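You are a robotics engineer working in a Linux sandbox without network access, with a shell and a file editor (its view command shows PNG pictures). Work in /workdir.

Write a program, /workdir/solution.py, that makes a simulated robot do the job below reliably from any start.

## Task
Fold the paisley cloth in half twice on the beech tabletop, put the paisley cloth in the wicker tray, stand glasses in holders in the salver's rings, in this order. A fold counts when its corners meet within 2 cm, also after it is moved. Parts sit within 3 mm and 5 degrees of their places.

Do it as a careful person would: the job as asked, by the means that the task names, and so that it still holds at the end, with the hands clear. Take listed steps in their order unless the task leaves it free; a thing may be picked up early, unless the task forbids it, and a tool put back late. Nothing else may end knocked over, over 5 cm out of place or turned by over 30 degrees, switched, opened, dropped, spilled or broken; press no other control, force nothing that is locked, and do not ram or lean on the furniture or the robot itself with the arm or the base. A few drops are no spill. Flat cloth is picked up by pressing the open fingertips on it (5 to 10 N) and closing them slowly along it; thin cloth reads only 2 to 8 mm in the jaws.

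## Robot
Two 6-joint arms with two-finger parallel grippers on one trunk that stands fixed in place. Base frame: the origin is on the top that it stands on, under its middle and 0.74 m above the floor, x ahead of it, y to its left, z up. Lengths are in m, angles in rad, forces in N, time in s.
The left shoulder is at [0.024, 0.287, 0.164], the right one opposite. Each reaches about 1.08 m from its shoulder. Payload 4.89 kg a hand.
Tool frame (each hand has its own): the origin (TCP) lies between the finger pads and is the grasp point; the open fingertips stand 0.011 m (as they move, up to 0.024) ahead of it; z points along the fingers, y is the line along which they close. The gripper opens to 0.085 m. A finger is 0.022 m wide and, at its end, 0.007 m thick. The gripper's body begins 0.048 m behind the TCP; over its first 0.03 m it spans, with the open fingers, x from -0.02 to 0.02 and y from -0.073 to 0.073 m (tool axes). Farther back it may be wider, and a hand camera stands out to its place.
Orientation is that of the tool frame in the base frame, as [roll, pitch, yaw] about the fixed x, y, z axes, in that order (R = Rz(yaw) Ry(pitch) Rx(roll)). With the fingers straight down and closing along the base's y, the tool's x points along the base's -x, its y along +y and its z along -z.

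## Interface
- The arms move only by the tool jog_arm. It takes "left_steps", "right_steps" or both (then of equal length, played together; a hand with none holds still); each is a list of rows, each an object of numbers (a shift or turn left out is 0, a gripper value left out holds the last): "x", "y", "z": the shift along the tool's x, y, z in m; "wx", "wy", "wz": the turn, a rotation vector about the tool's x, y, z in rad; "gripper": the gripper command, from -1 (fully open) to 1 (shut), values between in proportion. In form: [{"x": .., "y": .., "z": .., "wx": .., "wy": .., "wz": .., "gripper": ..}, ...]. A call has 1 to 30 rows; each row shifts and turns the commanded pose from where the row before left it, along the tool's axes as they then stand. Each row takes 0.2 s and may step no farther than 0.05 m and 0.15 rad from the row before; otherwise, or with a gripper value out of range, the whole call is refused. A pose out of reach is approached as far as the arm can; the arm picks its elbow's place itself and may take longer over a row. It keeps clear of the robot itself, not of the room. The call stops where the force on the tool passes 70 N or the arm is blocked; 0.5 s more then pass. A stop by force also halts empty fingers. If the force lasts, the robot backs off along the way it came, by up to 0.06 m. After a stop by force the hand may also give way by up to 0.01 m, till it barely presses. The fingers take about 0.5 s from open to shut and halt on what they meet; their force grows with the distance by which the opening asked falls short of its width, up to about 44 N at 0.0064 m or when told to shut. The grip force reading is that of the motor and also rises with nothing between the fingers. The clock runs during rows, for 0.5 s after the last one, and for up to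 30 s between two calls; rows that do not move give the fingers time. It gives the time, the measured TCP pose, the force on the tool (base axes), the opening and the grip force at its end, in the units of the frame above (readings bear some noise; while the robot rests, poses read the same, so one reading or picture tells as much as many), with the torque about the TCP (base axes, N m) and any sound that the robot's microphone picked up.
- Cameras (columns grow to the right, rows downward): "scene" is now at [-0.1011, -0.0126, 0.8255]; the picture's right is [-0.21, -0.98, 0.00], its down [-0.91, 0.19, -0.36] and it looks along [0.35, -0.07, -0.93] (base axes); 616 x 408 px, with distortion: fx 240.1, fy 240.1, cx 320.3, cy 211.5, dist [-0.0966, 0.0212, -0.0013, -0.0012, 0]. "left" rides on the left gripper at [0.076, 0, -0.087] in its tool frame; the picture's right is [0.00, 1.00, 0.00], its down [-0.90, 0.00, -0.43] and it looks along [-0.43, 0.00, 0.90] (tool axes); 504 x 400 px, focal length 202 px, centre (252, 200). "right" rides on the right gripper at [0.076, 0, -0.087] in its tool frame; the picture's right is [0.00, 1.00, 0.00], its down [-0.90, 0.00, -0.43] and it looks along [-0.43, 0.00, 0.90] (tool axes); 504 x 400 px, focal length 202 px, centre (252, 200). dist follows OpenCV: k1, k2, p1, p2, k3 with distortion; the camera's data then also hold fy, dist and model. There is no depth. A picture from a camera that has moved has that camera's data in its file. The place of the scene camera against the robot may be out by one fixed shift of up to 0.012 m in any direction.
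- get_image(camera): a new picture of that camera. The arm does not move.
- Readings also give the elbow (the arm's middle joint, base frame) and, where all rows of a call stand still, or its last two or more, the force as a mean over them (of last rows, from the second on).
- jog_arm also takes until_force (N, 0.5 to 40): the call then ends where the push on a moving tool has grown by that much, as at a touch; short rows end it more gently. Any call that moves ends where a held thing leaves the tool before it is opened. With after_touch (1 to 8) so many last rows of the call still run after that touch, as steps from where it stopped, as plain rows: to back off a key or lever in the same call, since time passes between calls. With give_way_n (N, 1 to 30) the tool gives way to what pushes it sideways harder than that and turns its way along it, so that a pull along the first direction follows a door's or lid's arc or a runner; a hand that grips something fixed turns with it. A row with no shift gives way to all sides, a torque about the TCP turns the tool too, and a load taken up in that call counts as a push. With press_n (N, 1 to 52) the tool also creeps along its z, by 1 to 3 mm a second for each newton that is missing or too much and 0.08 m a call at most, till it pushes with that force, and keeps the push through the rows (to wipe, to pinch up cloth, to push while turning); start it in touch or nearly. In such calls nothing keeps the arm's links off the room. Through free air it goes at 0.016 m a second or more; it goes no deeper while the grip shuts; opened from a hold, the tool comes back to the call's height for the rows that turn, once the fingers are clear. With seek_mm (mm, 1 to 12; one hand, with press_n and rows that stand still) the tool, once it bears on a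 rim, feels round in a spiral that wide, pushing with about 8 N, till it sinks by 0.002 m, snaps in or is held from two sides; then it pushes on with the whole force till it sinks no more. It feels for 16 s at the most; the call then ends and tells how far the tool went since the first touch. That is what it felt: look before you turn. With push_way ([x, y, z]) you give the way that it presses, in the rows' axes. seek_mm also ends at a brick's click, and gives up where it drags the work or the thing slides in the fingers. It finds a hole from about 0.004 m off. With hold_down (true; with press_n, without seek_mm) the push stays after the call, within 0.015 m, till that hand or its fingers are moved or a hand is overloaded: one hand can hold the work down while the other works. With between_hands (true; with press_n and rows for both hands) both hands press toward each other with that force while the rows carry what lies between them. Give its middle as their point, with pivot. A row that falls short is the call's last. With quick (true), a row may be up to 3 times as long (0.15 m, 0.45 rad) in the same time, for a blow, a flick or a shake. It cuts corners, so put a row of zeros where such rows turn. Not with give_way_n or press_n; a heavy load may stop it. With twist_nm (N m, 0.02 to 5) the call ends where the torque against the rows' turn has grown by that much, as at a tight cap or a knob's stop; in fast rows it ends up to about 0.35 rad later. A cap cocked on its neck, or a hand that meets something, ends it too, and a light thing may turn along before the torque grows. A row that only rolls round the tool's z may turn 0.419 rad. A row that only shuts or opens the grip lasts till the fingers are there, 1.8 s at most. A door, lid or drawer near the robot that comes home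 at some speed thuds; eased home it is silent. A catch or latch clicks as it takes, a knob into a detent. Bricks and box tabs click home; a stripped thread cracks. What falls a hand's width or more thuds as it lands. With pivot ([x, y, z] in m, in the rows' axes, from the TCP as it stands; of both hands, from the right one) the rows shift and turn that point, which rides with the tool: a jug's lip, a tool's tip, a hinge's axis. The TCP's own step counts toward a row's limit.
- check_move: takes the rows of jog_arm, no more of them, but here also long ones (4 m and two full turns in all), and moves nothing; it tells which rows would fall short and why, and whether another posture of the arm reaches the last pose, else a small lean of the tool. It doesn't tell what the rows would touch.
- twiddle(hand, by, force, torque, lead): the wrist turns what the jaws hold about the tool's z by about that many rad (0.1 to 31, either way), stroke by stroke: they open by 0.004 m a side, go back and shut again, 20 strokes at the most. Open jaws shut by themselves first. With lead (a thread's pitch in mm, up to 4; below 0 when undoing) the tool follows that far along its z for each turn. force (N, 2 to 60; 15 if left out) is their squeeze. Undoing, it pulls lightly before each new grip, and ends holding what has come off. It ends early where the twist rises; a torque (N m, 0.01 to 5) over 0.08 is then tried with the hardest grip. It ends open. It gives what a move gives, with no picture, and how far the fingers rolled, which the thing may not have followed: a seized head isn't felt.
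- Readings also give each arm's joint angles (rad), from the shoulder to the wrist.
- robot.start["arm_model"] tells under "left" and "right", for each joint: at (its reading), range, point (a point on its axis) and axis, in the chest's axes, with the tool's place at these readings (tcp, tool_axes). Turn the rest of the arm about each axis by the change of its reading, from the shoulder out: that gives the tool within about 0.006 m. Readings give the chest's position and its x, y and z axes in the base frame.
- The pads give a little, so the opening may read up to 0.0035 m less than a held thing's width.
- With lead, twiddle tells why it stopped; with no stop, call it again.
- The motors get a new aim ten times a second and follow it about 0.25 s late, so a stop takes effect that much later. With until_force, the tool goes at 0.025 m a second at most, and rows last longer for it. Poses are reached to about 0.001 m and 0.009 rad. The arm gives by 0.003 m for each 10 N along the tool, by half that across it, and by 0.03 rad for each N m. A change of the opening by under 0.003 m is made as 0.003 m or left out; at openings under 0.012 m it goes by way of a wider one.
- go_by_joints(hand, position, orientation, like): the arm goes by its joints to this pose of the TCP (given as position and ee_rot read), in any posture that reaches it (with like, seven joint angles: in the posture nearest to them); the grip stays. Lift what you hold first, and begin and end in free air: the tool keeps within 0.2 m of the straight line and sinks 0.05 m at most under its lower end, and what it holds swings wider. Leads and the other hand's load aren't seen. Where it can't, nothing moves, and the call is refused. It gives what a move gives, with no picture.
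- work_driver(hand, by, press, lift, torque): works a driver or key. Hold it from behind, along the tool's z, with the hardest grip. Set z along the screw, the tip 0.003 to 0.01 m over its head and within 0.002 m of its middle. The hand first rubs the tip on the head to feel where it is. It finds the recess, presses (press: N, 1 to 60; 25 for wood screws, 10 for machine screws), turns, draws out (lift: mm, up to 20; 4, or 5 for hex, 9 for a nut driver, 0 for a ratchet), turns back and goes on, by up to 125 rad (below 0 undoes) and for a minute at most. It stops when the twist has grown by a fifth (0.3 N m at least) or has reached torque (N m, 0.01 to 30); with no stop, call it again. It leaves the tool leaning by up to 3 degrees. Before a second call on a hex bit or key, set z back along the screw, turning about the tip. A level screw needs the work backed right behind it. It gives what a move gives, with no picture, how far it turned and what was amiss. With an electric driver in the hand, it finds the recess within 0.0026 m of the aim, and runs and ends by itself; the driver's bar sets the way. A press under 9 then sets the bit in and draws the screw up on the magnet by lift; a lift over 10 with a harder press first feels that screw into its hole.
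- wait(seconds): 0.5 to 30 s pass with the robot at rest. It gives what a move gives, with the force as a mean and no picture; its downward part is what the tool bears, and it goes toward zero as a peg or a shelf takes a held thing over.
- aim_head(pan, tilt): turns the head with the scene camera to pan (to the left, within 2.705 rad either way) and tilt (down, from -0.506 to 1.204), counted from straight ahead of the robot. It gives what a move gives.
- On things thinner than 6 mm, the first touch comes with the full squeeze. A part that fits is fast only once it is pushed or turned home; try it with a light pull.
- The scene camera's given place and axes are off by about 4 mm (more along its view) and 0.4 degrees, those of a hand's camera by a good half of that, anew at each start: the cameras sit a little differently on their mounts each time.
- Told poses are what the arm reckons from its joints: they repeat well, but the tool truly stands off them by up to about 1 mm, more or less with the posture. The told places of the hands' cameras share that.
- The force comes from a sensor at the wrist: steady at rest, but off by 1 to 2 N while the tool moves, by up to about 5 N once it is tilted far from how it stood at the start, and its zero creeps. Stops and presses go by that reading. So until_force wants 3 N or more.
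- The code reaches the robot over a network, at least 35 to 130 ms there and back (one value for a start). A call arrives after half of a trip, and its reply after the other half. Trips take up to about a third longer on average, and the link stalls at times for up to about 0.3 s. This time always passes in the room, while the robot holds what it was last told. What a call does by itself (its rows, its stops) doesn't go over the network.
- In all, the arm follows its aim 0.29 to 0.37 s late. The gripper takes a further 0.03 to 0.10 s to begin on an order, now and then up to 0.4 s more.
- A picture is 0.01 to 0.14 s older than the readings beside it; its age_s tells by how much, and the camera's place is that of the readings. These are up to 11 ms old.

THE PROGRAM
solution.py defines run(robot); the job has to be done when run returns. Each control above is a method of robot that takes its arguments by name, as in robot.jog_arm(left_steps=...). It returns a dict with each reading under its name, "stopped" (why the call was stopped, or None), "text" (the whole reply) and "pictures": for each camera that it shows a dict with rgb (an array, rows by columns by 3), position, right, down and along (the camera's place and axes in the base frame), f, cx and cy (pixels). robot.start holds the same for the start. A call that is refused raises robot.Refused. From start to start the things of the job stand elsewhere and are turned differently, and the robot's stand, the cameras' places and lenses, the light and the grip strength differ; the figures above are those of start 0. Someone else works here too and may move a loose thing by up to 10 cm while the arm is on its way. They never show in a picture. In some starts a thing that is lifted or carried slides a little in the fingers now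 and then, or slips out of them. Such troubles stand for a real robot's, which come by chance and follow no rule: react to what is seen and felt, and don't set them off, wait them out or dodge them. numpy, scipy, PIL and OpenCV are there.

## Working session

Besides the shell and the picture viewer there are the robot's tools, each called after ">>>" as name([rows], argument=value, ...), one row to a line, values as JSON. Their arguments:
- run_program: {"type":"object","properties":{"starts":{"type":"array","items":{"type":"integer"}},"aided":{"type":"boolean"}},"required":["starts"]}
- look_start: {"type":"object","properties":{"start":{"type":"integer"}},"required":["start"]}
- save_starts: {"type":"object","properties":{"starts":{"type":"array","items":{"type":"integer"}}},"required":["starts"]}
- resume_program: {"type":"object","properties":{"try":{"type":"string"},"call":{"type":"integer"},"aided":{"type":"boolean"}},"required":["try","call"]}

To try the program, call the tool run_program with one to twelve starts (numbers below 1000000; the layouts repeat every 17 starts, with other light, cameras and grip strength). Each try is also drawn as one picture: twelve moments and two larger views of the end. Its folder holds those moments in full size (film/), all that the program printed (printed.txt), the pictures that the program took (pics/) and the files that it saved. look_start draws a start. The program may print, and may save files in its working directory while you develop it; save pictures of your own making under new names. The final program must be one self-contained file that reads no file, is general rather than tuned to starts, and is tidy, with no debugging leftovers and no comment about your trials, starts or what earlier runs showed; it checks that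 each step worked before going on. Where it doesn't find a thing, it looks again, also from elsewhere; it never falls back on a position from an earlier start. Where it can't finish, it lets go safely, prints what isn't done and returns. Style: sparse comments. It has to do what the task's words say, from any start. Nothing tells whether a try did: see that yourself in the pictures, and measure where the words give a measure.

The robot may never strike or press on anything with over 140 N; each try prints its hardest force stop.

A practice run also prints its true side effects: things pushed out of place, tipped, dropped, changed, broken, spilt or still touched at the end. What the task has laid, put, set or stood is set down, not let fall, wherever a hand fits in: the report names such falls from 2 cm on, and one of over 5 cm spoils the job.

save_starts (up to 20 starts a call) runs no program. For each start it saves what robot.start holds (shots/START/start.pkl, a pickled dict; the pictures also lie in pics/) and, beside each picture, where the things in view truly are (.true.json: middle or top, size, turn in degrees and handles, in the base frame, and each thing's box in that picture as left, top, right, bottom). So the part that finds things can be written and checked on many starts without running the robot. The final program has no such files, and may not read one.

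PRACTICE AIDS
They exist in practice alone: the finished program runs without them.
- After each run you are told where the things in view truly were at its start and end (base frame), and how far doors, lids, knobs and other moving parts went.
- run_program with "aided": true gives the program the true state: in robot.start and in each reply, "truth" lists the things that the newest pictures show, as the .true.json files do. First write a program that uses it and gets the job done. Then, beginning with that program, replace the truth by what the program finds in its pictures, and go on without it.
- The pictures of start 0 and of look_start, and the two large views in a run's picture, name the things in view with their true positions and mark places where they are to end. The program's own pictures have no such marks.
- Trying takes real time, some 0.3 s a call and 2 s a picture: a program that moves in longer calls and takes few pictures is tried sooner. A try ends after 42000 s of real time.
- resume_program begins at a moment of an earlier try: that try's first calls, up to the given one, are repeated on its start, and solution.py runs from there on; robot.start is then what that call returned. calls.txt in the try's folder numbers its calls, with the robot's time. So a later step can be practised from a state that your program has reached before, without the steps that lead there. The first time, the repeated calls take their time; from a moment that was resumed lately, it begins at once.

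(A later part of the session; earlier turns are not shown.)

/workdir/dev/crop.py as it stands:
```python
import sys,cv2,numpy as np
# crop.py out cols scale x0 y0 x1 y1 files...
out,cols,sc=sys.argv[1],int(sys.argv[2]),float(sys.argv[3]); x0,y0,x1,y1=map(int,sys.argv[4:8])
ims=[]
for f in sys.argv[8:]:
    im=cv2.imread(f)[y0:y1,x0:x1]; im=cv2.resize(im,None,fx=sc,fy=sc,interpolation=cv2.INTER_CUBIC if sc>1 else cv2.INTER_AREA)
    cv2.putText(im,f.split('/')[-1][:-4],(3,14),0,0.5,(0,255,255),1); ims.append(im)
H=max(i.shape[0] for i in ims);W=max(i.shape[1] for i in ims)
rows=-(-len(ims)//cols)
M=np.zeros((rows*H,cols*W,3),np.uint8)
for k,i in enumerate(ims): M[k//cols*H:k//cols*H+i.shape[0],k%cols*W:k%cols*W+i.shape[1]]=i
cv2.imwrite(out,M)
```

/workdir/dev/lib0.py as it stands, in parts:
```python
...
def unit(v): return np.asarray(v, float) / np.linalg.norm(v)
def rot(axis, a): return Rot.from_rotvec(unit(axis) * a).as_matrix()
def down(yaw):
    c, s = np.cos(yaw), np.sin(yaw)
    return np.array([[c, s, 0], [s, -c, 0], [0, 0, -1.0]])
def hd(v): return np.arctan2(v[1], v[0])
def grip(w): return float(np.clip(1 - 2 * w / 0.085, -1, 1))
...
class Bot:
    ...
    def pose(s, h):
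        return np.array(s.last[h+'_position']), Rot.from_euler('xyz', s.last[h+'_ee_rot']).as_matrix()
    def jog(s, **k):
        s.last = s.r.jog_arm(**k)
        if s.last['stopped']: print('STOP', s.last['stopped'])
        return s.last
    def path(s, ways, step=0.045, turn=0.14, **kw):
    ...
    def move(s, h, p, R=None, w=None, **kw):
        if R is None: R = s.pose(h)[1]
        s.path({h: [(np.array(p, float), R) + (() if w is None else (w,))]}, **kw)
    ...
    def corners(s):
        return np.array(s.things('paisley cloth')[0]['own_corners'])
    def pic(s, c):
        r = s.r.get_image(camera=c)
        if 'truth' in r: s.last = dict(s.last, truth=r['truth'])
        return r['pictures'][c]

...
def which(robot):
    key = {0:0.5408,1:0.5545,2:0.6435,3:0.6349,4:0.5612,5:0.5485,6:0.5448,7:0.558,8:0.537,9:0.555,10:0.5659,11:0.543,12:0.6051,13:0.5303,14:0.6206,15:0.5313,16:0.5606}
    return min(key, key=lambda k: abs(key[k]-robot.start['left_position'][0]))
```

>>> run_program(starts=[13,14], aided=true)

```text
start 13: the program ran to its end; ended at 48 s after 28 calls; force stops 0; side effects: none; picture: runs/007_start13/film.png
truly, at the start (base frame, m): paisley cloth middle [0.398, 0.139, 0.001], its own corners [[0.461, -0.112, 0.001], [0.65, 0.123, 0.001], [0.338, 0.379, 0.001], [0.15, 0.144, 0.001]], 100% lying open; beech tabletop top [0.212, 0.141, 0.0], turned -45.0 degrees; bread tray top [0.668, 0.293, 0.005], turned 46.0 degrees; tea salver middle [0.28, -0.238, 0.006], turned 46.0 degrees; silver glass holder middle [0.144, -0.15, 0.029], turned 44.0 degrees; ruby glass middle [0.08, -0.083, 0.047], turned 44.0 degrees; silver glass holder middle [0.198, -0.097, 0.029], turned 44.0 degrees; ruby glass middle [0.134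, -0.031, 0.047], turned 44.0 degrees; silver glass holder middle [0.252, -0.045, 0.029], turned 44.0 degrees; ruby glass middle [0.188, 0.021, 0.047], turned 44.0 degrees; wicker tray middle [0.668, 0.293, 0.018], turned 46.0 degrees
truly, at the end (base frame, m): paisley cloth middle [0.316, 0.182, 0.003], its own corners [[0.143, 0.126, 0.001], [0.332, 0.353, 0.018], [0.34, 0.35, 0.001], [0.159, 0.114, 0.001]], 52% lying open; beech tabletop top [0.212, 0.141, 0.0], turned -45.0 degrees; bread tray top [0.668, 0.293, 0.005], turned 46.0 degrees; tea salver middle [0.28, -0.238, 0.006], turned 46.0 degrees; silver glass holder middle [0.144, -0.15, 0.029], turned 44.0 degrees; ruby glass middle [0.08, -0.083, 0.047], turned 44.0 degrees; silver glass holder middle [0.198, -0.097, 0.029], turned 44.0 degrees; ruby glass middle [0.134, -0.031, 0.047], turned 44.0 degrees; silver glass holder middle [0.252, -0.045, 0.029], turned 44.0 degrees; ruby glass middle [0.188, 0.021, 0.047], turned 44.0 degrees; tea glass board middle [0.169, -0.067, 0.004], turned 44.0 degrees; wicker tray middle [0.668, 0.293, 0.018], turned 46.0 degrees
start t 0.0 [[-427, 202, 1], [-424, 503, 1], [-20, 507, 1], [-24, 206, 1]]
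pinch ['left', 'right'] [0.0229, 0.0233] 9.6 [0.0032, 0.0025]
pinched t 17.9 [[-411, 202, 1], [-409, 503, 1], [-45, 510, 1], [-47, 209, 1]]
w [0.0027, 0.0025] tips [np.float64(-60.0), np.float64(-63.0)]
carried t 22.8 [[-64, 206, 6], [-60, 510, 6], [-42, 510, 1], [-48, 209, 1]]
released t 26.3 [[-27, 211, 12], [-34, 506, 18], [-42, 509, 1], [-47, 209, 1]]
pinch ['left', 'right'] [0.0245, 0.0236] 8.2 [0.0027, 0.0]
pinched t 41.8 [[-26, 217, 4], [-33, 482, 18], [-40, 486, 1], [-51, 191, 1]]
STOP stopped in row 3 (right hand): the held thing left the tool; the commanded pose is now the measured one
w [0.0027, 0.0] tips [np.float64(260.0), np.float64(258.0)]
carried t 43.5 [[-25, 251, 44], [-32, 483, 18], [-40, 486, 1], [-50, 188, 1]]
released t 47.1 [[-30, 188, 1], [-32, 483, 18], [-40, 486, 1], [-50, 188, 1]]

start 14: the program ran to its end; ended at 49 s after 31 calls; force stops 0; side effects: none; picture: runs/007_start14/film.png
truly, at the start (base frame, m): paisley cloth middle [0.411, 0.138, 0.001], its own corners [[0.419, -0.121, 0.001], [0.653, 0.069, 0.001], [0.403, 0.385, 0.001], [0.169, 0.195, 0.001]], 100% lying open; beech tabletop top [0.212, 0.141, 0.0], turned -45.0 degrees; bread tray top [0.696, 0.291, 0.005], turned 44.0 degrees; tea salver middle [0.291, -0.205, 0.006], turned 42.0 degrees; silver glass holder middle [0.133, -0.168, 0.029], turned 45.0 degrees; ruby glass middle [0.067, -0.103, 0.047], turned 45.0 degrees; silver glass holder middle [0.186, -0.115, 0.029], turned 45.0 degrees; ruby glass middle [0.12, -0.049, 0.047], turned 45.0 degrees; silver glass holder middle [0.239, -0.062, 0.029], turned 45.0 degrees; ruby glass middle [0.173, 0.004, 0.047], turned 45.0 degrees; wicker tray middle [0.696, 0.291, 0.018], turned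 44.0 degrees
truly, at the end (base frame, m): paisley cloth middle [0.384, 0.227, 0.006], its own corners [[0.459, 0.319, 0.008], [0.457, 0.321, 0.005], [0.414, 0.364, 0.001], [0.186, 0.168, 0.004]], 42% lying open; beech tabletop top [0.212, 0.141, 0.0], turned -45.0 degrees; tea salver middle [0.291, -0.205, 0.006], turned 42.0 degrees; silver glass holder middle [0.133, -0.168, 0.029], turned 45.0 degrees; ruby glass middle [0.067, -0.103, 0.047], turned 45.0 degrees; silver glass holder middle [0.186, -0.115, 0.029], turned 45.0 degrees; ruby glass middle [0.12, -0.049, 0.047], turned 45.0 degrees; silver glass holder middle [0.239, -0.062, 0.029], turned 45.0 degrees; ruby glass middle [0.173, 0.004, 0.047], turned 45.0 degrees; wicker tray middle [0.696, 0.291, 0.018], turned 44.0 degrees
start t 0.0 [[-355, 249, 1], [-351, 550, 1], [52, 556, 1], [48, 254, 1]]
pinch ['right'] [0.023] 4.8 [0.0022]
pinch ['left'] [0.023] 3.7 [0.0022]
pinched t 19.8 [[-341, 249, 1], [-346, 547, 1], [20, 559, 1], [20, 257, 1]]
SHORT left 0.077  , tilt: [0.342, 1.196]
SHORT right 0.0703  , tilt: [0.342, 1.196]
w [0.0022, 0.0022] tips [np.float64(-47.0), np.float64(-41.0)]
carried t 24.1 [[-42, 258, 62], [-47, 555, 66], [20, 559, 1], [20, 257, 1]]
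SHORT right 0.0946  , tilt: [0.342, 1.196]
SHORT left 0.0953  , tilt: [0.342, 1.196]
released t 26.3 [[-33, 259, 4], [-42, 557, 6], [20, 559, 1], [20, 257, 1]]
pinch ['left', 'right'] [0.024, 0.0215] 8.1 [0.0085, 0.0011]
pinched t 41.0 [[-33, 275, 30], [-43, 539, 5], [28, 542, 1], [6, 244, 1]]
w [0.0033, 0.0007] tips [np.float64(524.0), np.float64(523.0)]
carried t 45.9 [[-29, 538, 35], [-31, 551, 6], [28, 547, 1], [14, 247, 5]]
SHORT right 0.0869  , tilt: [0.342, 1.196]
SHORT left 0.0747  , tilt: [0.342, 1.196]
released t 48.3 [[-35, 557, 8], [-32, 557, 5], [29, 551, 1], [16, 250, 4]]
```

```bash
cd /workdir; ls runs; python3 dev/crop.py dev/a.png 6 0.8 70 70 440 340 $(ls runs/007_start13/pics/*t.png | tail -n +3) $(ls runs/007_start14/pics/*t.png | tail -n +3)
```

```text
002_start1
003_start0
004_start5
005_start13
005_start14
005_start5
005_start6
006_start13
006_start14
007_start13
007_start14
```

View /workdir/dev/a.png

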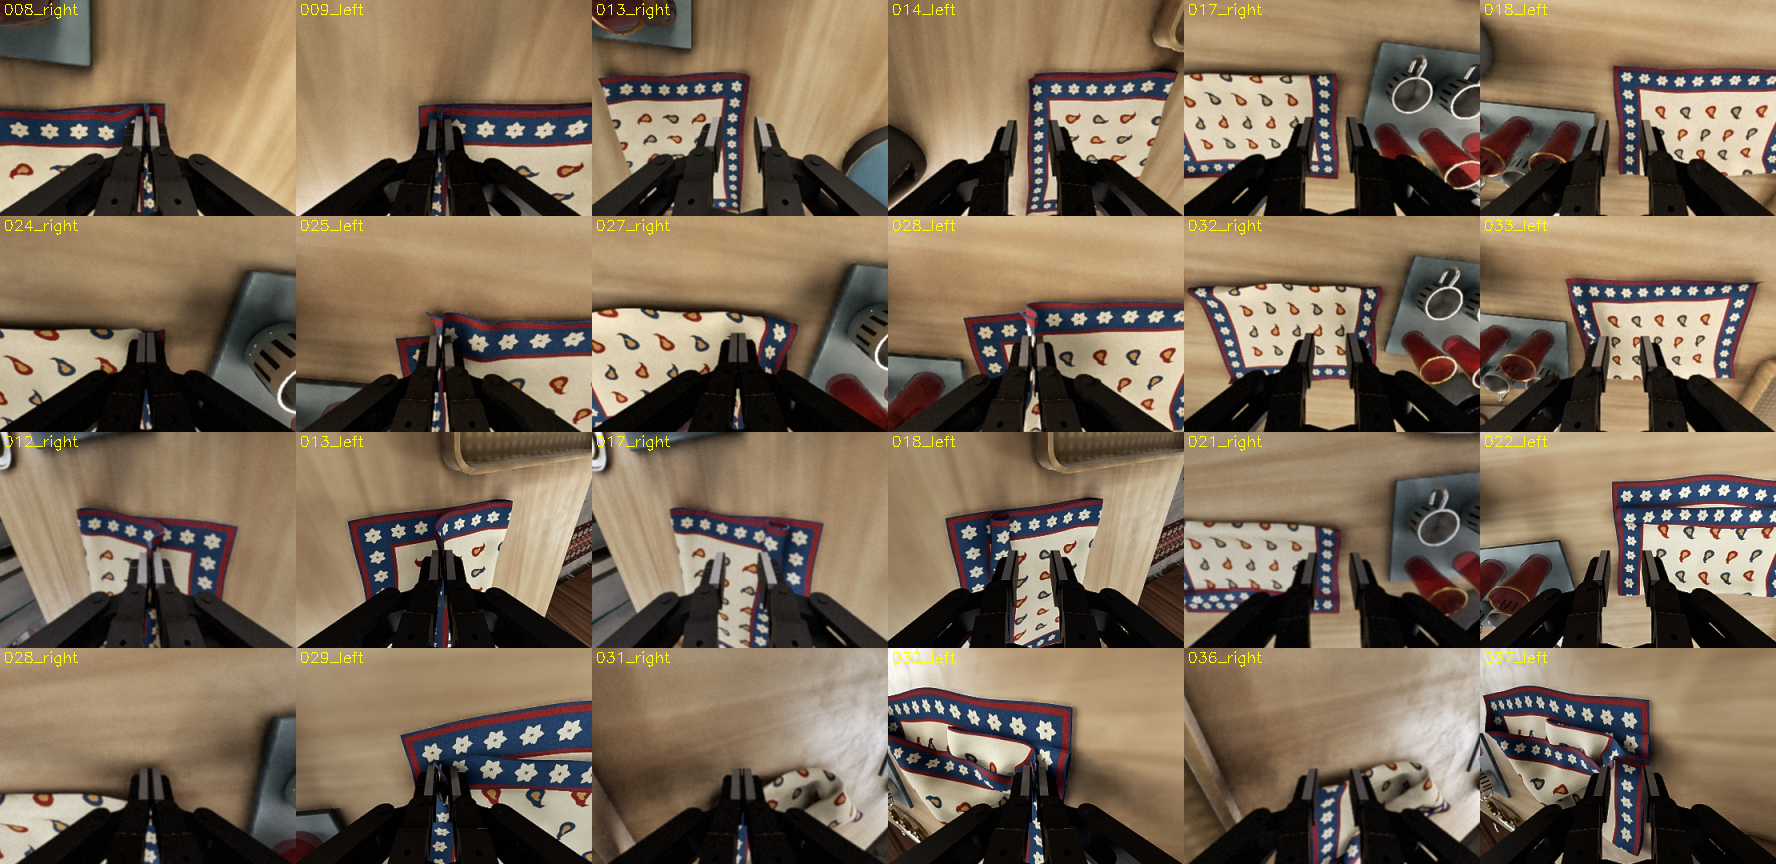

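```bash
cd /workdir
cat > dev/e.py <<'E'
HS = ('left', 'right')
def tipoff(w): return np.interp(w, [0, 0.02, 0.04, 0.06, 0.085], [0.0245, 0.0242, 0.0228, 0.019, 0.011])
def pinch2(b, P, Rs, w, F=7, z=0.005):
    b.path({h: [(np.r_[P[h][:2], 0.10], Rs[h], w), (np.r_[P[h][:2], z+0.011*abs(Rs[h][2,0])]-tipoff(w)*Rs[h][:,2], Rs[h], w)] for h in P})
    n = int(round(w/0.005))
    kw = {}
    if len(P) == 1: kw = dict(push_way=(Rs[list(P)[0]].T@-Z).tolist())
    b.jog(**{h+'_steps': [{}]*4 for h in P}, press_n=F)
    z0 = [b.last[h+'_position'][2] for h in P]; t0 = b.last['time']
    b.jog(**{h+'_steps': [{'gripper': grip(w*(1-(i+1)/n))} for i in range(n)]+[{}] for h in P}, press_n=F)
    print('pinch', list(P), z0, round(b.last['time']-t0, 1), [b.last[h+'_grip_width'] for h in P])
def rel(b, tag, d, s):
    c = b.corners(); print(tag, 't', b.last['time'], int(time.time())%10000, np.round(1000*np.c_[c@d, c@s, c[:, 2]]).astype(int).tolist())
def carry(b, E, Rs, d, tilt, hz=0.40, z1=0.010):
    ax = np.cross(Z, d); ways = {h: [] for h in E}
    for h in E:
        p, R = b.pose(h); a = (p+0.024*R[:,2])*[1,1,0]; e = E[h]*[1,1,0]; L = np.linalg.norm(e-a)
        for s in np.linspace(0, 1, 17)[1:]:
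            R = rot(ax, np.radians(tilt)*s) @ Rs[h]
            ways[h].append((a + (e-a)*s + (0.002 + (z1-0.002)*s + L*hz*np.sin(np.pi*s)+0.011*abs(R[2,0]))*Z - 0.024*R[:, 2], R))
    b.path(ways)
    print('w', [b.last[h+'_grip_width'] for h in E], 'tips', [int(1000*(b.pose(h)[0]+0.024*b.pose(h)[1][:,2])@d) for h in E])
def release(b, Rs, d, w, sweep):
    b.path({h: [(*b.pose(h), w)] for h in Rs})
    b.path({h: [(b.pose(h)[0]+0.004*Z+sweep*d, b.pose(h)[1]), (b.pose(h)[0]+0.05*Z+sweep*d, b.pose(h)[1]), (b.pose(h)[0]+0.08*Z, Rs[h])] for h in Rs}, step=0.025)
def run(robot):
    b = Bot(robot); k = which(robot)
    mode, w, ce, t0, t1, sweep, w2, ce2, two = {
        13: ('across', .03, .023, 0, 0, .02, .04, .028, False), 14: ('across', .04, .028, 0, 25, .02, .04, .028, True),
        15: ('along', .04, .028, 0, 30, .01, .04, .028, False), 3: ('along', .04, .028, -25, 35, .01, .04, .028, False),
        5: ('across', .04, .014, -3, 20, .0, .045, .016, False), 7: ('across', .025, .02, 0, 20, .0, .03, .023, False)}[k]
    c = b.corners(); u = unit(c[1]-c[0]); v = unit(c[3]-c[0]); rel(b, 'start', u, v)
    d = u; src = dict(right=0, left=3); dst = dict(right=1, left=2); ins = dict(right=v, left=-v)
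    R0 = dict(right=down(hd(-v)), left=down(hd(v))) if mode == 'across' else dict(right=down(hd(-u)), left=down(hd(-u)))
    Rs = {h: rot(np.cross(Z, d), np.radians(t0))@R0[h] for h in HS}
    si, al = (0.018, ce) if mode == 'across' else (ce, 0.013)
    P = {h: c[src[h]] + si*ins[h] + al*d for h in HS}
    b.path({h: [(np.r_[P[h][:2], 0.2], Rs[h])] for h in HS})
    pinch2(b, P, Rs, w)
    rel(b, 'pinched', u, v); c = b.corners()
    E = {h: c[dst[h]] + (si if mode == 'across' else si+w/4)*ins[h] - (al+w/2-0.005 if mode == 'across' else al)*d for h in HS}
    carry(b, E, Rs, d, t1-t0)
    rel(b, 'carried', u, v); b.pic('right')
    release(b, R0, d, 0.025, sweep); rel(b, 'released', u, v); b.pic('right'); b.pic('left')
    # second fold, left to right
    c = b.corners(); d = -v
    hs = HS if two else ('left',)
    if not two: b.move('right', [0.45, -0.35, 0.25])
    off = dict(left=0.02, right=0.125) if two else dict(left=0.06)
    R0 = dict(left=down(hd(u)), right=down(hd(-u))) if mode == 'across' else dict(left=down(hd(v)))
    Rs = {h: rot(np.cross(Z, d), np.radians(-6 if k == 5 else t0))@R0[h] for h in hs}
    if two: Rs = dict(left=rot(v, 0.12)@Rs['left'], right=rot(v, -0.12)@Rs['right'])
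    al = ce2 if mode == 'across' else 0.013
    P = {h: c[2]-off[h]*u+al*d for h in hs}
    b.path({h: [(np.r_[P[h][:2], 0.14], Rs[h])] for h in hs})
    pinch2(b, P, Rs, w2, z=0.008); rel(b, 'pinched', u, v); b.pic('left')
    c = b.corners()
    carry(b, {h: c[1]-off[h]*u-(al+w2/2-0.005 if mode == 'across' else al)*d for h in hs}, Rs, d, t1-t0, z1=0.014)
    rel(b, 'carried', u, v); b.pic('left')
    release(b, {h: R0[h] for h in hs}, d, 0.025, sweep); rel(b, 'released', u, v); b.pic('left')
E
cat dev/lib0.py dev/e.py > solution.py
```

```text
(no output)
```

>>> run_program(starts=[13,14,15,3,5,7], aided=true)

```text
start 13: the program ran to its end; ended at 46 s after 21 calls; force stops 0; side effects: none; picture: runs/008_start13/film.png
truly, at the start (base frame, m): paisley cloth middle [0.398, 0.139, 0.001], its own corners [[0.461, -0.112, 0.001], [0.65, 0.123, 0.001], [0.338, 0.379, 0.001], [0.15, 0.144, 0.001]], 100% lying open; beech tabletop top [0.212, 0.141, 0.0], turned -45.0 degrees; bread tray top [0.668, 0.293, 0.005], turned 46.0 degrees; tea salver middle [0.28, -0.238, 0.006], turned 46.0 degrees; silver glass holder middle [0.144, -0.15, 0.029], turned 44.0 degrees; ruby glass middle [0.08, -0.083, 0.047], turned 44.0 degrees; silver glass holder middle [0.198, -0.097, 0.029], turned 44.0 degrees; ruby glass middle [0.134, -0.031, 0.047], turned 44.0 degrees; silver glass holder middle [0.252, -0.045, 0.029], turned 44.0 degrees; ruby glass middle [0.188, 0.021, 0.047], turned 44.0 degrees; wicker tray middle [0.668, 0.293, 0.018], turned 46.0 degrees
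truly, at the end (base frame, m): paisley cloth middle [0.497, 0.114, 0.009], its own corners [[0.632, 0.072, 0.004], [0.647, 0.118, 0.001], [0.628, 0.147, 0.003], [0.384, 0.167, 0.001]], 38% lying open; beech tabletop top [0.212, 0.141, 0.0], turned -45.0 degrees; bread tray top [0.668, 0.293, 0.005], turned 46.0 degrees; tea salver middle [0.28, -0.238, 0.006], turned 46.0 degrees; silver glass holder middle [0.144, -0.15, 0.029], turned 44.0 degrees; ruby glass middle [0.08, -0.083, 0.047], turned 44.0 degrees; silver glass holder middle [0.198, -0.097, 0.029], turned 44.0 degrees; ruby glass middle [0.134, -0.031, 0.047], turned 44.0 degrees; silver glass holder middle [0.252, -0.045, 0.029], turned 44.0 degrees; ruby glass middle [0.188, 0.021, 0.047], turned 44.0 degrees; wicker tray middle [0.668, 0.293, 0.018], turned 46.0 degrees; sweets board middle [0.594, 0.269, -0.281], turned 45.0 degrees
start t 0.0 6734 [[202, -427, 1], [503, -424, 1], [507, -20, 1], [206, -24, 1]]
pinch ['left', 'right'] [0.0254, 0.0254] 8.7 [0.0, 0.0067]
pinched t 16.6 6853 [[222, -427, 3], [482, -432, 1], [496, -29, 1], [198, -35, 1]]
w [0.0, 0.002] tips [462, 449]
carried t 20.6 6900 [[449, -431, 11], [494, -431, 1], [461, -35, 1], [189, -161, 1]]
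SHORT right 0.0083  , tilt: [0.454, 1.211]
released t 25.4 6932 [[452, -445, 17], [497, -431, 1], [461, -35, 1], [188, -160, 1]]
pinch ['left'] [0.0241] 2.9 [0.0013]
pinched t 37.9 6986 [[440, -439, 17], [498, -423, 1], [451, -29, 1], [193, -142, 1]]
w [0.0013] tips [381]
carried t 42.0 7024 [[450, -439, 22], [497, -425, 1], [504, -380, 21], [371, -192, 1]]
released t 45.4 7055 [[452, -442, 4], [497, -425, 1], [508, -391, 3], [371, -190, 1]]

start 14: the program ran to its end; ended at 38 s after 20 calls; force stops 0; side effects: none; picture: runs/008_start14/film.png
truly, at the start (base frame, m): paisley cloth middle [0.411, 0.138, 0.001], its own corners [[0.419, -0.121, 0.001], [0.653, 0.069, 0.001], [0.403, 0.385, 0.001], [0.169, 0.195, 0.001]], 100% lying open; beech tabletop top [0.212, 0.141, 0.0], turned -45.0 degrees; bread tray top [0.696, 0.291, 0.005], turned 44.0 degrees; tea salver middle [0.291, -0.205, 0.006], turned 42.0 degrees; silver glass holder middle [0.133, -0.168, 0.029], turned 45.0 degrees; ruby glass middle [0.067, -0.103, 0.047], turned 45.0 degrees; silver glass holder middle [0.186, -0.115, 0.029], turned 45.0 degrees; ruby glass middle [0.12, -0.049, 0.047], turned 45.0 degrees; silver glass holder middle [0.239, -0.062, 0.029], turned 45.0 degrees; ruby glass middle [0.173, 0.004, 0.047], turned 45.0 degrees; wicker tray middle [0.696, 0.291, 0.018], turned 44.0 degrees
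truly, at the end (base frame, m): paisley cloth middle [0.465, 0.183, 0.003], its own corners [[0.642, 0.069, 0.013], [0.649, 0.071, 0.001], [0.398, 0.382, 0.001], [0.399, 0.371, 0.003]], 53% lying open; beech tabletop top [0.212, 0.141, 0.0], turned -45.0 degrees; tea salver middle [0.291, -0.205, 0.006], turned 42.0 degrees; silver glass holder middle [0.133, -0.168, 0.029], turned 45.0 degrees; ruby glass middle [0.067, -0.103, 0.047], turned 45.0 degrees; silver glass holder middle [0.186, -0.115, 0.029], turned 45.0 degrees; ruby glass middle [0.12, -0.049, 0.047], turned 45.0 degrees; silver glass holder middle [0.239, -0.062, 0.029], turned 45.0 degrees; ruby glass middle [0.173, 0.004, 0.047], turned 45.0 degrees; wicker tray middle [0.696, 0.291, 0.018], turned 44.0 degrees; tea glass board middle [0.156, -0.085, 0.004], turned 45.0 degrees
start t 0.0 6734 [[249, -355, 1], [550, -351, 1], [556, 52, 1], [254, 48, 1]]
pinch ['left', 'right'] [0.0238, 0.0238] 9.3 [0.0015, 0.007]
pinched t 16.5 6858 [[273, -353, 2], [540, -349, 1], [543, 53, 1], [262, 30, 1]]
w [0.0015, 0.003] tips [499, 495]
carried t 20.4 6900 [[492, -349, 6], [537, -349, 1], [543, 53, 1], [475, 23, 8]]
released t 23.7 6927 [[542, -344, 13], [549, -347, 1], [550, 53, 1], [544, 43, 3]]
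SHORT right 0.0079  , tilt: [0.342, 1.196]
SHORT left 0.1033  , tilt: [0.342, 1.196]
SHORT right 0.0677  , tilt: [0.342, 1.196]
pinch ['left', 'right'] [0.1255, 0.0886] 4.4 [0.0, 0.0]
pinched t 33.8 6957 [[542, -344, 13], [549, -347, 1], [550, 53, 1], [544, 43, 3]]
SHORT left 0.3438  , tilt: [0.342, 1.196]
SHORT right 0.3172  , tilt: [0.342, 1.196]
w [0.0, 0.0] tips [-25, -1]
carried t 34.8 6964 [[542, -344, 13], [549, -347, 1], [550, 53, 1], [544, 43, 3]]
SHORT right 0.012  , tilt: [0.342, 1.196]
released t 37.7 6972 [[542, -344, 13], [549, -347, 1], [550, 53, 1], [544, 43, 3]]

start 15: the program ran to its end; ended at 43 s after 21 calls; force stops 0; side effects: none; picture: runs/008_start15/film.png
truly, at the start (base frame, m): paisley cloth middle [0.405, 0.097, 0.001], its own corners [[0.428, -0.161, 0.001], [0.651, 0.042, 0.001], [0.384, 0.343, 0.001], [0.161, 0.141, 0.001]], 100% lying open; beech tabletop top [0.212, 0.141, 0.0], turned -45.0 degrees; bread tray top [0.676, 0.307, 0.005], turned 46.0 degrees; tea salver middle [0.288, -0.235, 0.006], turned 42.0 degrees; silver glass holder middle [0.133, -0.168, 0.029], turned 45.0 degrees; ruby glass middle [0.067, -0.103, 0.047], turned 45.0 degrees; silver glass holder middle [0.186, -0.115, 0.029], turned 45.0 degrees; ruby glass middle [0.12, -0.049, 0.047], turned 45.0 degrees; silver glass holder middle [0.239, -0.062, 0.029], turned 45.0 degrees; ruby glass middle [0.173, 0.004, 0.047], turned 45.0 degrees; wicker tray middle [0.676, 0.307, 0.018], turned 46.0 degrees
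truly, at the end (base frame, m): paisley cloth middle [0.405, 0.098, 0.001], its own corners [[0.424, -0.156, 0.001], [0.65, 0.041, 0.001], [0.384, 0.342, 0.001], [0.165, 0.146, 0.001]], 100% lying open; beech tabletop top [0.212, 0.141, 0.0], turned -45.0 degrees; tea salver middle [0.288, -0.235, 0.006], turned 42.0 degrees; silver glass holder middle [0.133, -0.168, 0.029], turned 45.0 degrees; ruby glass middle [0.067, -0.103, 0.047], turned 45.0 degrees; silver glass holder middle [0.186, -0.115, 0.029], turned 45.0 degrees; ruby glass middle [0.12, -0.049, 0.047], turned 45.0 degrees; silver glass holder middle [0.239, -0.062, 0.029], turned 45.0 degrees; ruby glass middle [0.173, 0.004, 0.047], turned 45.0 degrees; wicker tray middle [0.676, 0.307, 0.018], turned 46.0 degrees
start t 0.0 6735 [[208, -404, 1], [510, -400, 1], [515, 3, 1], [214, -1, 1]]
pinch ['left', 'right'] [0.0244, 0.0238] 8.2 [0.0, 0.0]
pinched t 14.1 6835 [[208, -392, 1], [507, -400, 1], [512, 2, 1], [214, -9, 1]]
STOP stopped in row 3 (right hand): the held thing left the tool; the commanded pose is now the measured one
w [0.0, 0.0] tips [264, 260]
carried t 15.3 6845 [[209, -398, 1], [508, -401, 1], [512, 2, 1], [214, -6, 1]]
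released t 18.3 6855 [[209, -398, 1], [508, -401, 1], [512, 2, 1], [214, -6, 1]]
pinch ['left'] [0.0267] 8.2 [0.0]
pinched t 35.1 6954 [[209, -398, 1], [508, -400, 1], [513, 3, 1], [220, 0, 1]]
w [0.0] tips [387]
carried t 39.2 6971 [[209, -398, 1], [508, -400, 1], [514, 2, 1], [220, 0, 1]]
released t 42.6 6982 [[209, -398, 1], [508, -400, 1], [514, 2, 1], [220, 0, 1]]

start 3: the program ran to its end; ended at 29 s after 21 calls; force stops 0; side effects: none; picture: runs/008_start3/film.png
truly, at the start (base frame, m): paisley cloth middle [0.398, 0.133, 0.001], its own corners [[0.413, -0.125, 0.001], [0.642, 0.071, 0.001], [0.383, 0.38, 0.001], [0.154, 0.183, 0.001]], 100% lying open; beech tabletop top [0.212, 0.141, 0.0], turned -45.0 degrees; bread tray top [0.66, 0.312, 0.005], turned 33.0 degrees; tea salver middle [0.282, -0.232, 0.006], turned 46.0 degrees; silver glass holder middle [0.138, -0.156, 0.029], turned 42.0 degrees; ruby glass middle [0.076, -0.087, 0.047], turned 42.0 degrees; silver glass holder middle [0.194, -0.106, 0.029], turned 42.0 degrees; ruby glass middle [0.132, -0.037, 0.047], turned 42.0 degrees; silver glass holder middle [0.25, -0.056, 0.029], turned 42.0 degrees; ruby glass middle [0.188, 0.013, 0.047], turned 42.0 degrees; wicker tray middle [0.66, 0.312, 0.018], turned 33.0 degrees
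truly, at the end (base frame, m): paisley cloth middle [0.377, 0.137, 0.001], its own corners [[0.377, -0.113, 0.001], [0.618, 0.064, 0.001], [0.37, 0.381, 0.001], [0.14, 0.195, 0.001]], 100% lying open; beech tabletop top [0.212, 0.141, 0.0], turned -45.0 degrees; bread tray top [0.66, 0.312, 0.005], turned 33.0 degrees; tea salver middle [0.282, -0.232, 0.006], turned 46.0 degrees; silver glass holder middle [0.138, -0.156, 0.029], turned 42.0 degrees; ruby glass middle [0.076, -0.087, 0.047], turned 42.0 degrees; silver glass holder middle [0.194, -0.106, 0.029], turned 42.0 degrees; ruby glass middle [0.132, -0.037, 0.047], turned 42.0 degrees; silver glass holder middle [0.25, -0.056, 0.029], turned 42.0 degrees; ruby glass middle [0.188, 0.013, 0.047], turned 42.0 degrees; wicker tray middle [0.66, 0.312, 0.018], turned 33.0 degrees
start t 0.0 6733 [[232, -361, 1], [534, -359, 1], [538, 44, 1], [236, 41, 1]]
pinch ['left', 'right'] [0.0266, 0.0264] 4.2 [0.0023, 0.0]
pinched t 10.6 6802 [[231, -343, 1], [515, -350, 1], [522, 53, 1], [244, 26, 1]]
STOP stopped in row 3 (right hand): the held thing left the tool; the commanded pose is now the measured one
w [0.0023, 0.0] tips [291, 289]
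carried t 11.9 6816 [[214, -330, 1], [511, -349, 1], [529, 53, 1], [283, 22, 36]]
released t 14.9 6832 [[213, -329, 1], [511, -349, 1], [529, 53, 1], [233, 59, 1]]
SHORT left 0.0599  , tilt: [0.433, 1.201]
pinch ['left'] [0.0916] 1.2 [0.0353]
pinched t 23.9 6859 [[213, -329, 1], [511, -349, 1], [529, 53, 1], [233, 59, 1]]
SHORT left 0.3936  , tilt: [0.433, 1.201]
w [0.0353] tips [-30]
carried t 24.9 6864 [[213, -329, 1], [511, -349, 1], [529, 53, 1], [233, 59, 1]]
released t 28.4 6875 [[213, -329, 1], [511, -349, 1], [529, 53, 1], [233, 59, 1]]

start 5: the program ran to its end; ended at 36 s after 21 calls; force stops 0; side effects: none; picture: runs/008_start5/film.png
truly, at the start (base frame, m): paisley cloth middle [0.353, 0.098, 0.001], its own corners [[0.414, -0.153, 0.001], [0.604, 0.081, 0.001], [0.295, 0.339, 0.001], [0.105, 0.105, 0.001]], 100% lying open; beech tabletop top [0.177, 0.106, 0.0], turned -45.0 degrees; bread tray top [0.633, 0.243, 0.005], turned 44.0 degrees; tea salver middle [0.255, -0.26, 0.006], turned 42.0 degrees; silver glass holder middle [0.097, -0.203, 0.029], turned 45.0 degrees; ruby glass middle [0.032, -0.138, 0.047], turned 45.0 degrees; silver glass holder middle [0.15, -0.15, 0.029], turned 45.0 degrees; ruby glass middle [0.085, -0.085, 0.047], turned 45.0 degrees; silver glass holder middle [0.203, -0.097, 0.029], turned 45.0 degrees; ruby glass middle [0.138, -0.032, 0.047], turned 45.0 degrees; wicker tray middle [0.633, 0.243, 0.018], turned 44.0 degrees
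truly, at the end (base frame, m): paisley cloth middle [0.392, 0.156, 0.003], its own corners [[0.595, 0.099, 0.015], [0.595, 0.08, 0.001], [0.28, 0.331, 0.001], [0.281, 0.326, 0.006]], 53% lying open; beech tabletop top [0.177, 0.106, 0.0], turned -45.0 degrees; bread tray top [0.633, 0.243, 0.005], turned 44.0 degrees; tea salver middle [0.255, -0.26, 0.006], turned 42.0 degrees; silver glass holder middle [0.097, -0.203, 0.029], turned 45.0 degrees; ruby glass middle [0.032, -0.138, 0.047], turned 45.0 degrees; silver glass holder middle [0.15, -0.15, 0.029], turned 45.0 degrees; ruby glass middle [0.085, -0.085, 0.047], turned 45.0 degrees; silver glass holder middle [0.203, -0.097, 0.029], turned 45.0 degrees; ruby glass middle [0.138, -0.032, 0.047], turned 45.0 degrees; wicker tray middle [0.633, 0.243, 0.018], turned 44.0 degrees; sweets board middle [0.559, 0.234, -0.281], turned 45.0 degrees
truly, parts that move: green gift box front wall turns from 90 (shut) to 0 (open) degrees: 0 at the start, 0 to 0 on the way, 0 at the end; green gift box right front ear turns from 90 (shut) to 0 (open) degrees: -0 at the start, -0 to -0 on the way, -0 at the end
start t 0.0 6735 [[142, -416, 1], [444, -412, 1], [449, -9, 1], [148, -13, 1]]
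pinch ['left', 'right'] [0.0231, 0.0239] 4.3 [0.0019, 0.0019]
pinched t 11.8 6809 [[157, -414, 1], [428, -408, 1], [425, -5, 1], [161, -19, 5]]
w [0.0019, 0.0019] tips [396, 399]
carried t 15.7 6855 [[398, -403, 2], [429, -406, 1], [435, -3, 1], [398, -12, 13]]
released t 19.7 6886 [[452, -393, 15], [437, -405, 1], [433, -3, 1], [430, -7, 6]]
SHORT left 0.0402  , tilt: [-0.258, 1.21]
pinch ['left'] [0.068] 1.1 [0.04]
pinched t 28.9 6918 [[452, -393, 15], [437, -405, 1], [433, -3, 1], [430, -7, 6]]
w [0.04] tips [373]
carried t 32.8 6928 [[452, -393, 15], [437, -405, 1], [433, -3, 1], [430, -7, 6]]
released t 35.9 6938 [[452, -393, 15], [437, -405, 1], [433, -3, 1], [430, -7, 6]]

start 7: the program ran to its end; ended at 39 s after 21 calls; force stops 0; side effects: none; picture: runs/008_start7/film.png
truly, at the start (base frame, m): paisley cloth middle [0.331, 0.088, 0.001], its own corners [[0.379, -0.167, 0.001], [0.581, 0.058, 0.001], [0.285, 0.331, 0.001], [0.083, 0.107, 0.001]], 100% lying open; beech tabletop top [0.141, 0.071, 0.0], turned -45.0 degrees; bread tray top [0.584, 0.254, 0.005], turned 35.0 degrees; tea salver middle [0.205, -0.276, 0.006], turned 45.0 degrees; silver glass holder middle [0.062, -0.239, 0.029], turned 45.0 degrees; ruby glass middle [-0.003, -0.173, 0.047], turned 45.0 degrees; silver glass holder middle [0.115, -0.186, 0.029], turned 45.0 degrees; ruby glass middle [0.05, -0.12, 0.047], turned 45.0 degrees; silver glass holder middle [0.168, -0.133, 0.029], turned 45.0 degrees; ruby glass middle [0.103, -0.067, 0.047], turned 45.0 degrees; wicker tray middle [0.584, 0.254, 0.018], turned 35.0 degrees
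truly, at the end (base frame, m): paisley cloth middle [0.329, 0.085, 0.001], its own corners [[0.378, -0.167, 0.001], [0.578, 0.056, 0.001], [0.281, 0.328, 0.001], [0.083, 0.101, 0.001]], 100% lying open; beech tabletop top [0.141, 0.071, 0.0], turned -45.0 degrees; bread tray top [0.585, 0.257, 0.005], turned 35.0 degrees; tea salver middle [0.205, -0.276, 0.006], turned 45.0 degrees; silver glass holder middle [0.062, -0.239, 0.029], turned 45.0 degrees; ruby glass middle [-0.003, -0.173, 0.047], turned 45.0 degrees; silver glass holder middle [0.115, -0.186, 0.029], turned 45.0 degrees; ruby glass middle [0.05, -0.12, 0.047], turned 45.0 degrees; silver glass holder middle [0.168, -0.133, 0.029], turned 45.0 degrees; ruby glass middle [0.103, -0.067, 0.047], turned 45.0 degrees; wicker tray middle [0.585, 0.257, 0.018], turned 35.0 degrees; sweets board middle [0.523, 0.198, -0.281], turned 45.0 degrees
truly, parts that move: green gift box front wall turns from 90 (shut) to 0 (open) degrees: 0 at the start, 0 to 0 on the way, 0 at the end; green gift box right front ear turns from 90 (shut) to 0 (open) degrees: -0 at the start, -0 to -0 on the way, -0 at the end
start t 0.0 6733 [[129, -392, 1], [431, -387, 1], [437, 16, 1], [135, 12, 1]]
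pinch ['left', 'right'] [0.0259, 0.0254] 5.6 [0.0, 0.0]
pinched t 13.3 6818 [[130, -391, 1], [428, -386, 1], [432, 17, 1], [131, 8, 1]]
w [0.0, 0.0] tips [404, 400]
carried t 17.3 6837 [[128, -391, 1], [428, -386, 1], [432, 17, 1], [131, 8, 1]]
released t 20.6 6857 [[128, -391, 1], [428, -386, 1], [432, 17, 1], [131, 8, 1]]
pinch ['left'] [0.0271] 1.1 [0.0248]
pinched t 31.1 6897 [[128, -391, 1], [428, -386, 1], [432, 17, 1], [131, 8, 1]]
w [0.0248] tips [354]
carried t 35.3 6911 [[128, -391, 1], [428, -386, 1], [432, 17, 1], [131, 8, 1]]
released t 38.4 6921 [[128, -391, 1], [428, -386, 1], [432, 17, 1], [131, 8, 1]]
```

```bash
cd /workdir; python3 dev/crop.py dev/a.png 6 0.8 70 70 440 320 $(for s in 13 14 15 3 5 7; do ls runs/008_start$s/pics/*t.png | tail -n +3; done)
```

```text
(no output)
```

View /workdir/dev/a.png

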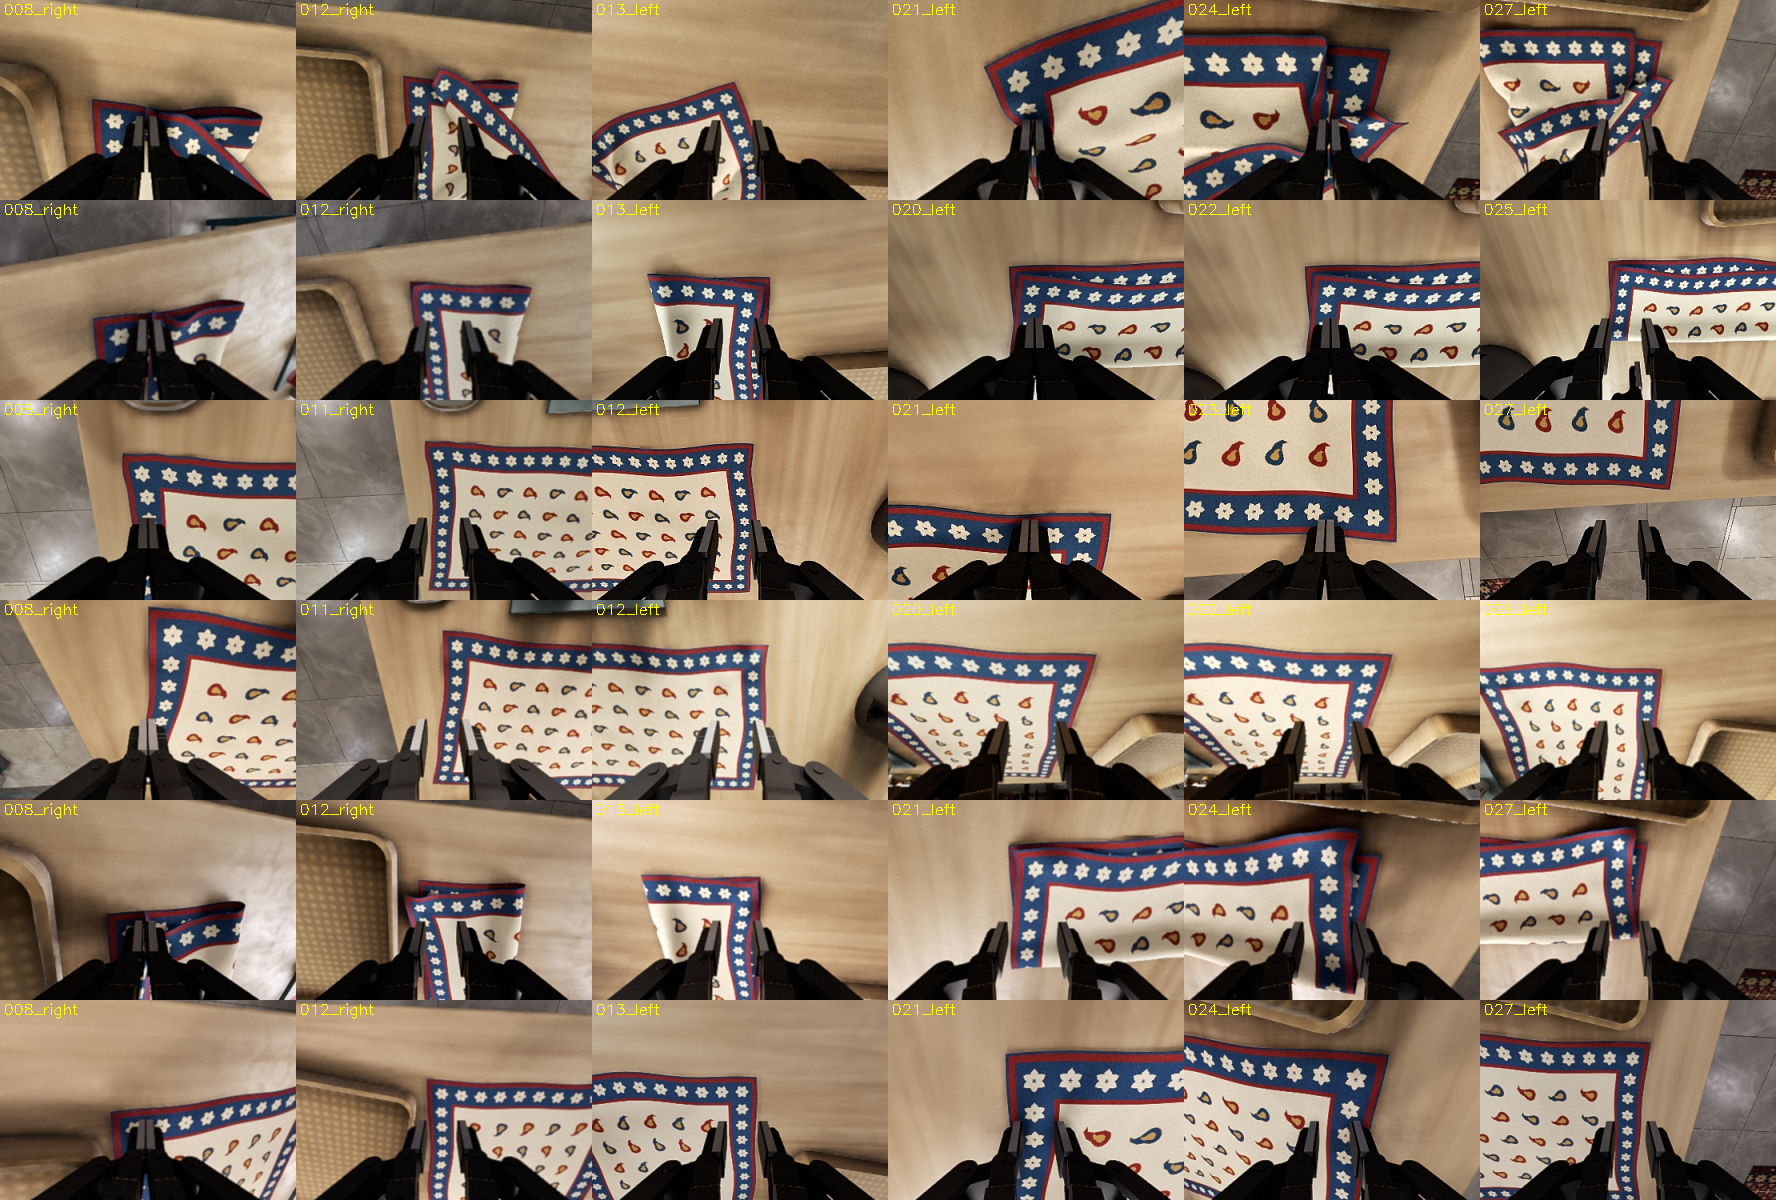

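```bash
cd /workdir
python3 - <<'E'
s=open('/workdir/dev/e.py').read()
s=s[:s.index('def run')]
s=s.replace("""    kw = {}
    if len(P) == 1: kw = dict(push_way=(Rs[list(P)[0]].T@-Z).tolist())
""","")
s=s.replace("""print('pinch', list(P), z0,""","""print('pinch', z0,""")
s=s.replace("""print(tag, 't', b.last['time'], int(time.time())%10000, np.round(1000*np.c_[c@d, c@s, c[:, 2]]).astype(int).tolist())""","""print(tag, '|'.join(' '.join(map(str, r)) for r in np.round(1000*np.c_[c@d, c@s, c[:, 2]]).astype(int)))""")
s+='''
def run(robot):
    b = Bot(robot); k = which(robot)
    w, ce, w2, ce2, off2, w3, ce3, off3 = {
        1: (.04, .028, .045, .03, .06, .05, .033, .06), 2: (.045, .03, .045, .03, .04, .05, .033, .04),
        3: (.045, .03, .055, .035, .06, .06, .038, .06), 4: (.045, .02, .055, .035, .04, .06, .038, .04),
        5: (.05, .02, .045, .03, .075, .07, .043, .075), 6: (.045, .03, .055, .028, .06, .06, .03, .06),
        7: (.045, .025, .05, .033, .05, .08, .048, .05), 13: (.04, .028, .04, .028, .05, .05, .033, .075)}[k]
    c = b.corners(); u = unit(c[1]-c[0]); v = unit(c[3]-c[0])
    d = u; src = dict(right=0, left=3); dst = dict(right=1, left=2); ins = dict(right=v, left=-v)
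    Rs = dict(right=down(hd(-v)), left=down(hd(v)))
    P = {h: c[src[h]] + 0.02*ins[h] + ce*d for h in HS}
    b.path({h: [(np.r_[P[h][:2], 0.2], Rs[h])] for h in HS})
    pinch2(b, P, Rs, w); c = b.corners()
    E = {h: c[dst[h]] + 0.017*ins[h] - (ce+w/2-0.008)*d for h in HS}
    carry(b, E, Rs, d, 25, z1=0.012)
    rel(b, 'carried', u, v)
    release(b, Rs, d, 0.025, 0.015); rel(b, 'released', u, v); b.pic('right')
    c = b.corners(); d = -v
    b.move('left', [0.45, 0.45, 0.25])
    Rs = dict(right=down(hd(-u)))
    P = dict(right=(c[2]+c[3])/2-off2*u+ce2*d)
    b.path({'right': [(np.r_[P['right'][:2], 0.14], Rs['right'])]})
    pinch2(b, P, Rs, w2, z=0.008); rel(b, 'pinched', u, v); b.pic('right')
    c = b.corners()
    carry(b, dict(right=(c[0]+c[1])/2-off2*u-(ce2+w2/2-0.008)*d), Rs, d, 25, z1=0.018)
    rel(b, 'carried', u, v); b.pic('right')
    release(b, Rs, d, 0.03, 0.015); rel(b, 'released', u, v); b.pic('right')
    b.move('right', [0.35, -0.35, 0.25])
    c = b.corners(); m = c.mean(0); Rs = dict(left=down(hd(u)))
    P = dict(left=m-off3*u+ce3*v)
    b.path({'left': [(np.r_[P['left'][:2], 0.14], Rs['left'])]})
    pinch2(b, P, Rs, w3, z=0.012); rel(b, 'pinched', u, v); b.pic('left')
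    t = [x for x in robot.start['truth'] if x['name'] == 'wicker tray'][0]
    T = np.array(t['centre'])*[1,1,0]; a = np.radians(t['yaw']); tu = np.array([np.cos(a), np.sin(a), 0]); tv = np.cross(Z, tu)
    p = b.pose('left')[0]; R = down(a); l = 0.2-ce3-w3/2
    e = T + (0.075-off3)*tu - (0.1-ce3-w3/2+0.005)*tv
    b.path({'left': [(p+0.03*Z, Rs['left']), (p+0.11*Z+0.04*v, Rs['left']), (p+(l+0.06)*Z+0.12*v, Rs['left']), (e+(l+0.085)*Z+(l+0.01)*tv, R)]}, step=0.03)
    rel(b, 'hang', u, v); b.pic('scene')
    b.path({'left': [(e+(l+0.035)*Z+(l+0.01)*tv, R), (e+(l*0.6+0.04)*Z+l*0.45*tv, R), (e+0.04*Z, R)]}, step=0.02)
    b.path({'left': [(*b.pose('left'), 0.02), (*b.pose('left'), w3)]}); b.move('left', b.pose('left')[0]+0.12*Z); rel(b, 'tray', u, v); b.pic('left')
'''
open('/workdir/dev/e.py','w').write(s)
E
cat dev/lib0.py dev/e.py > solution.py
```

```text
(no output)
```

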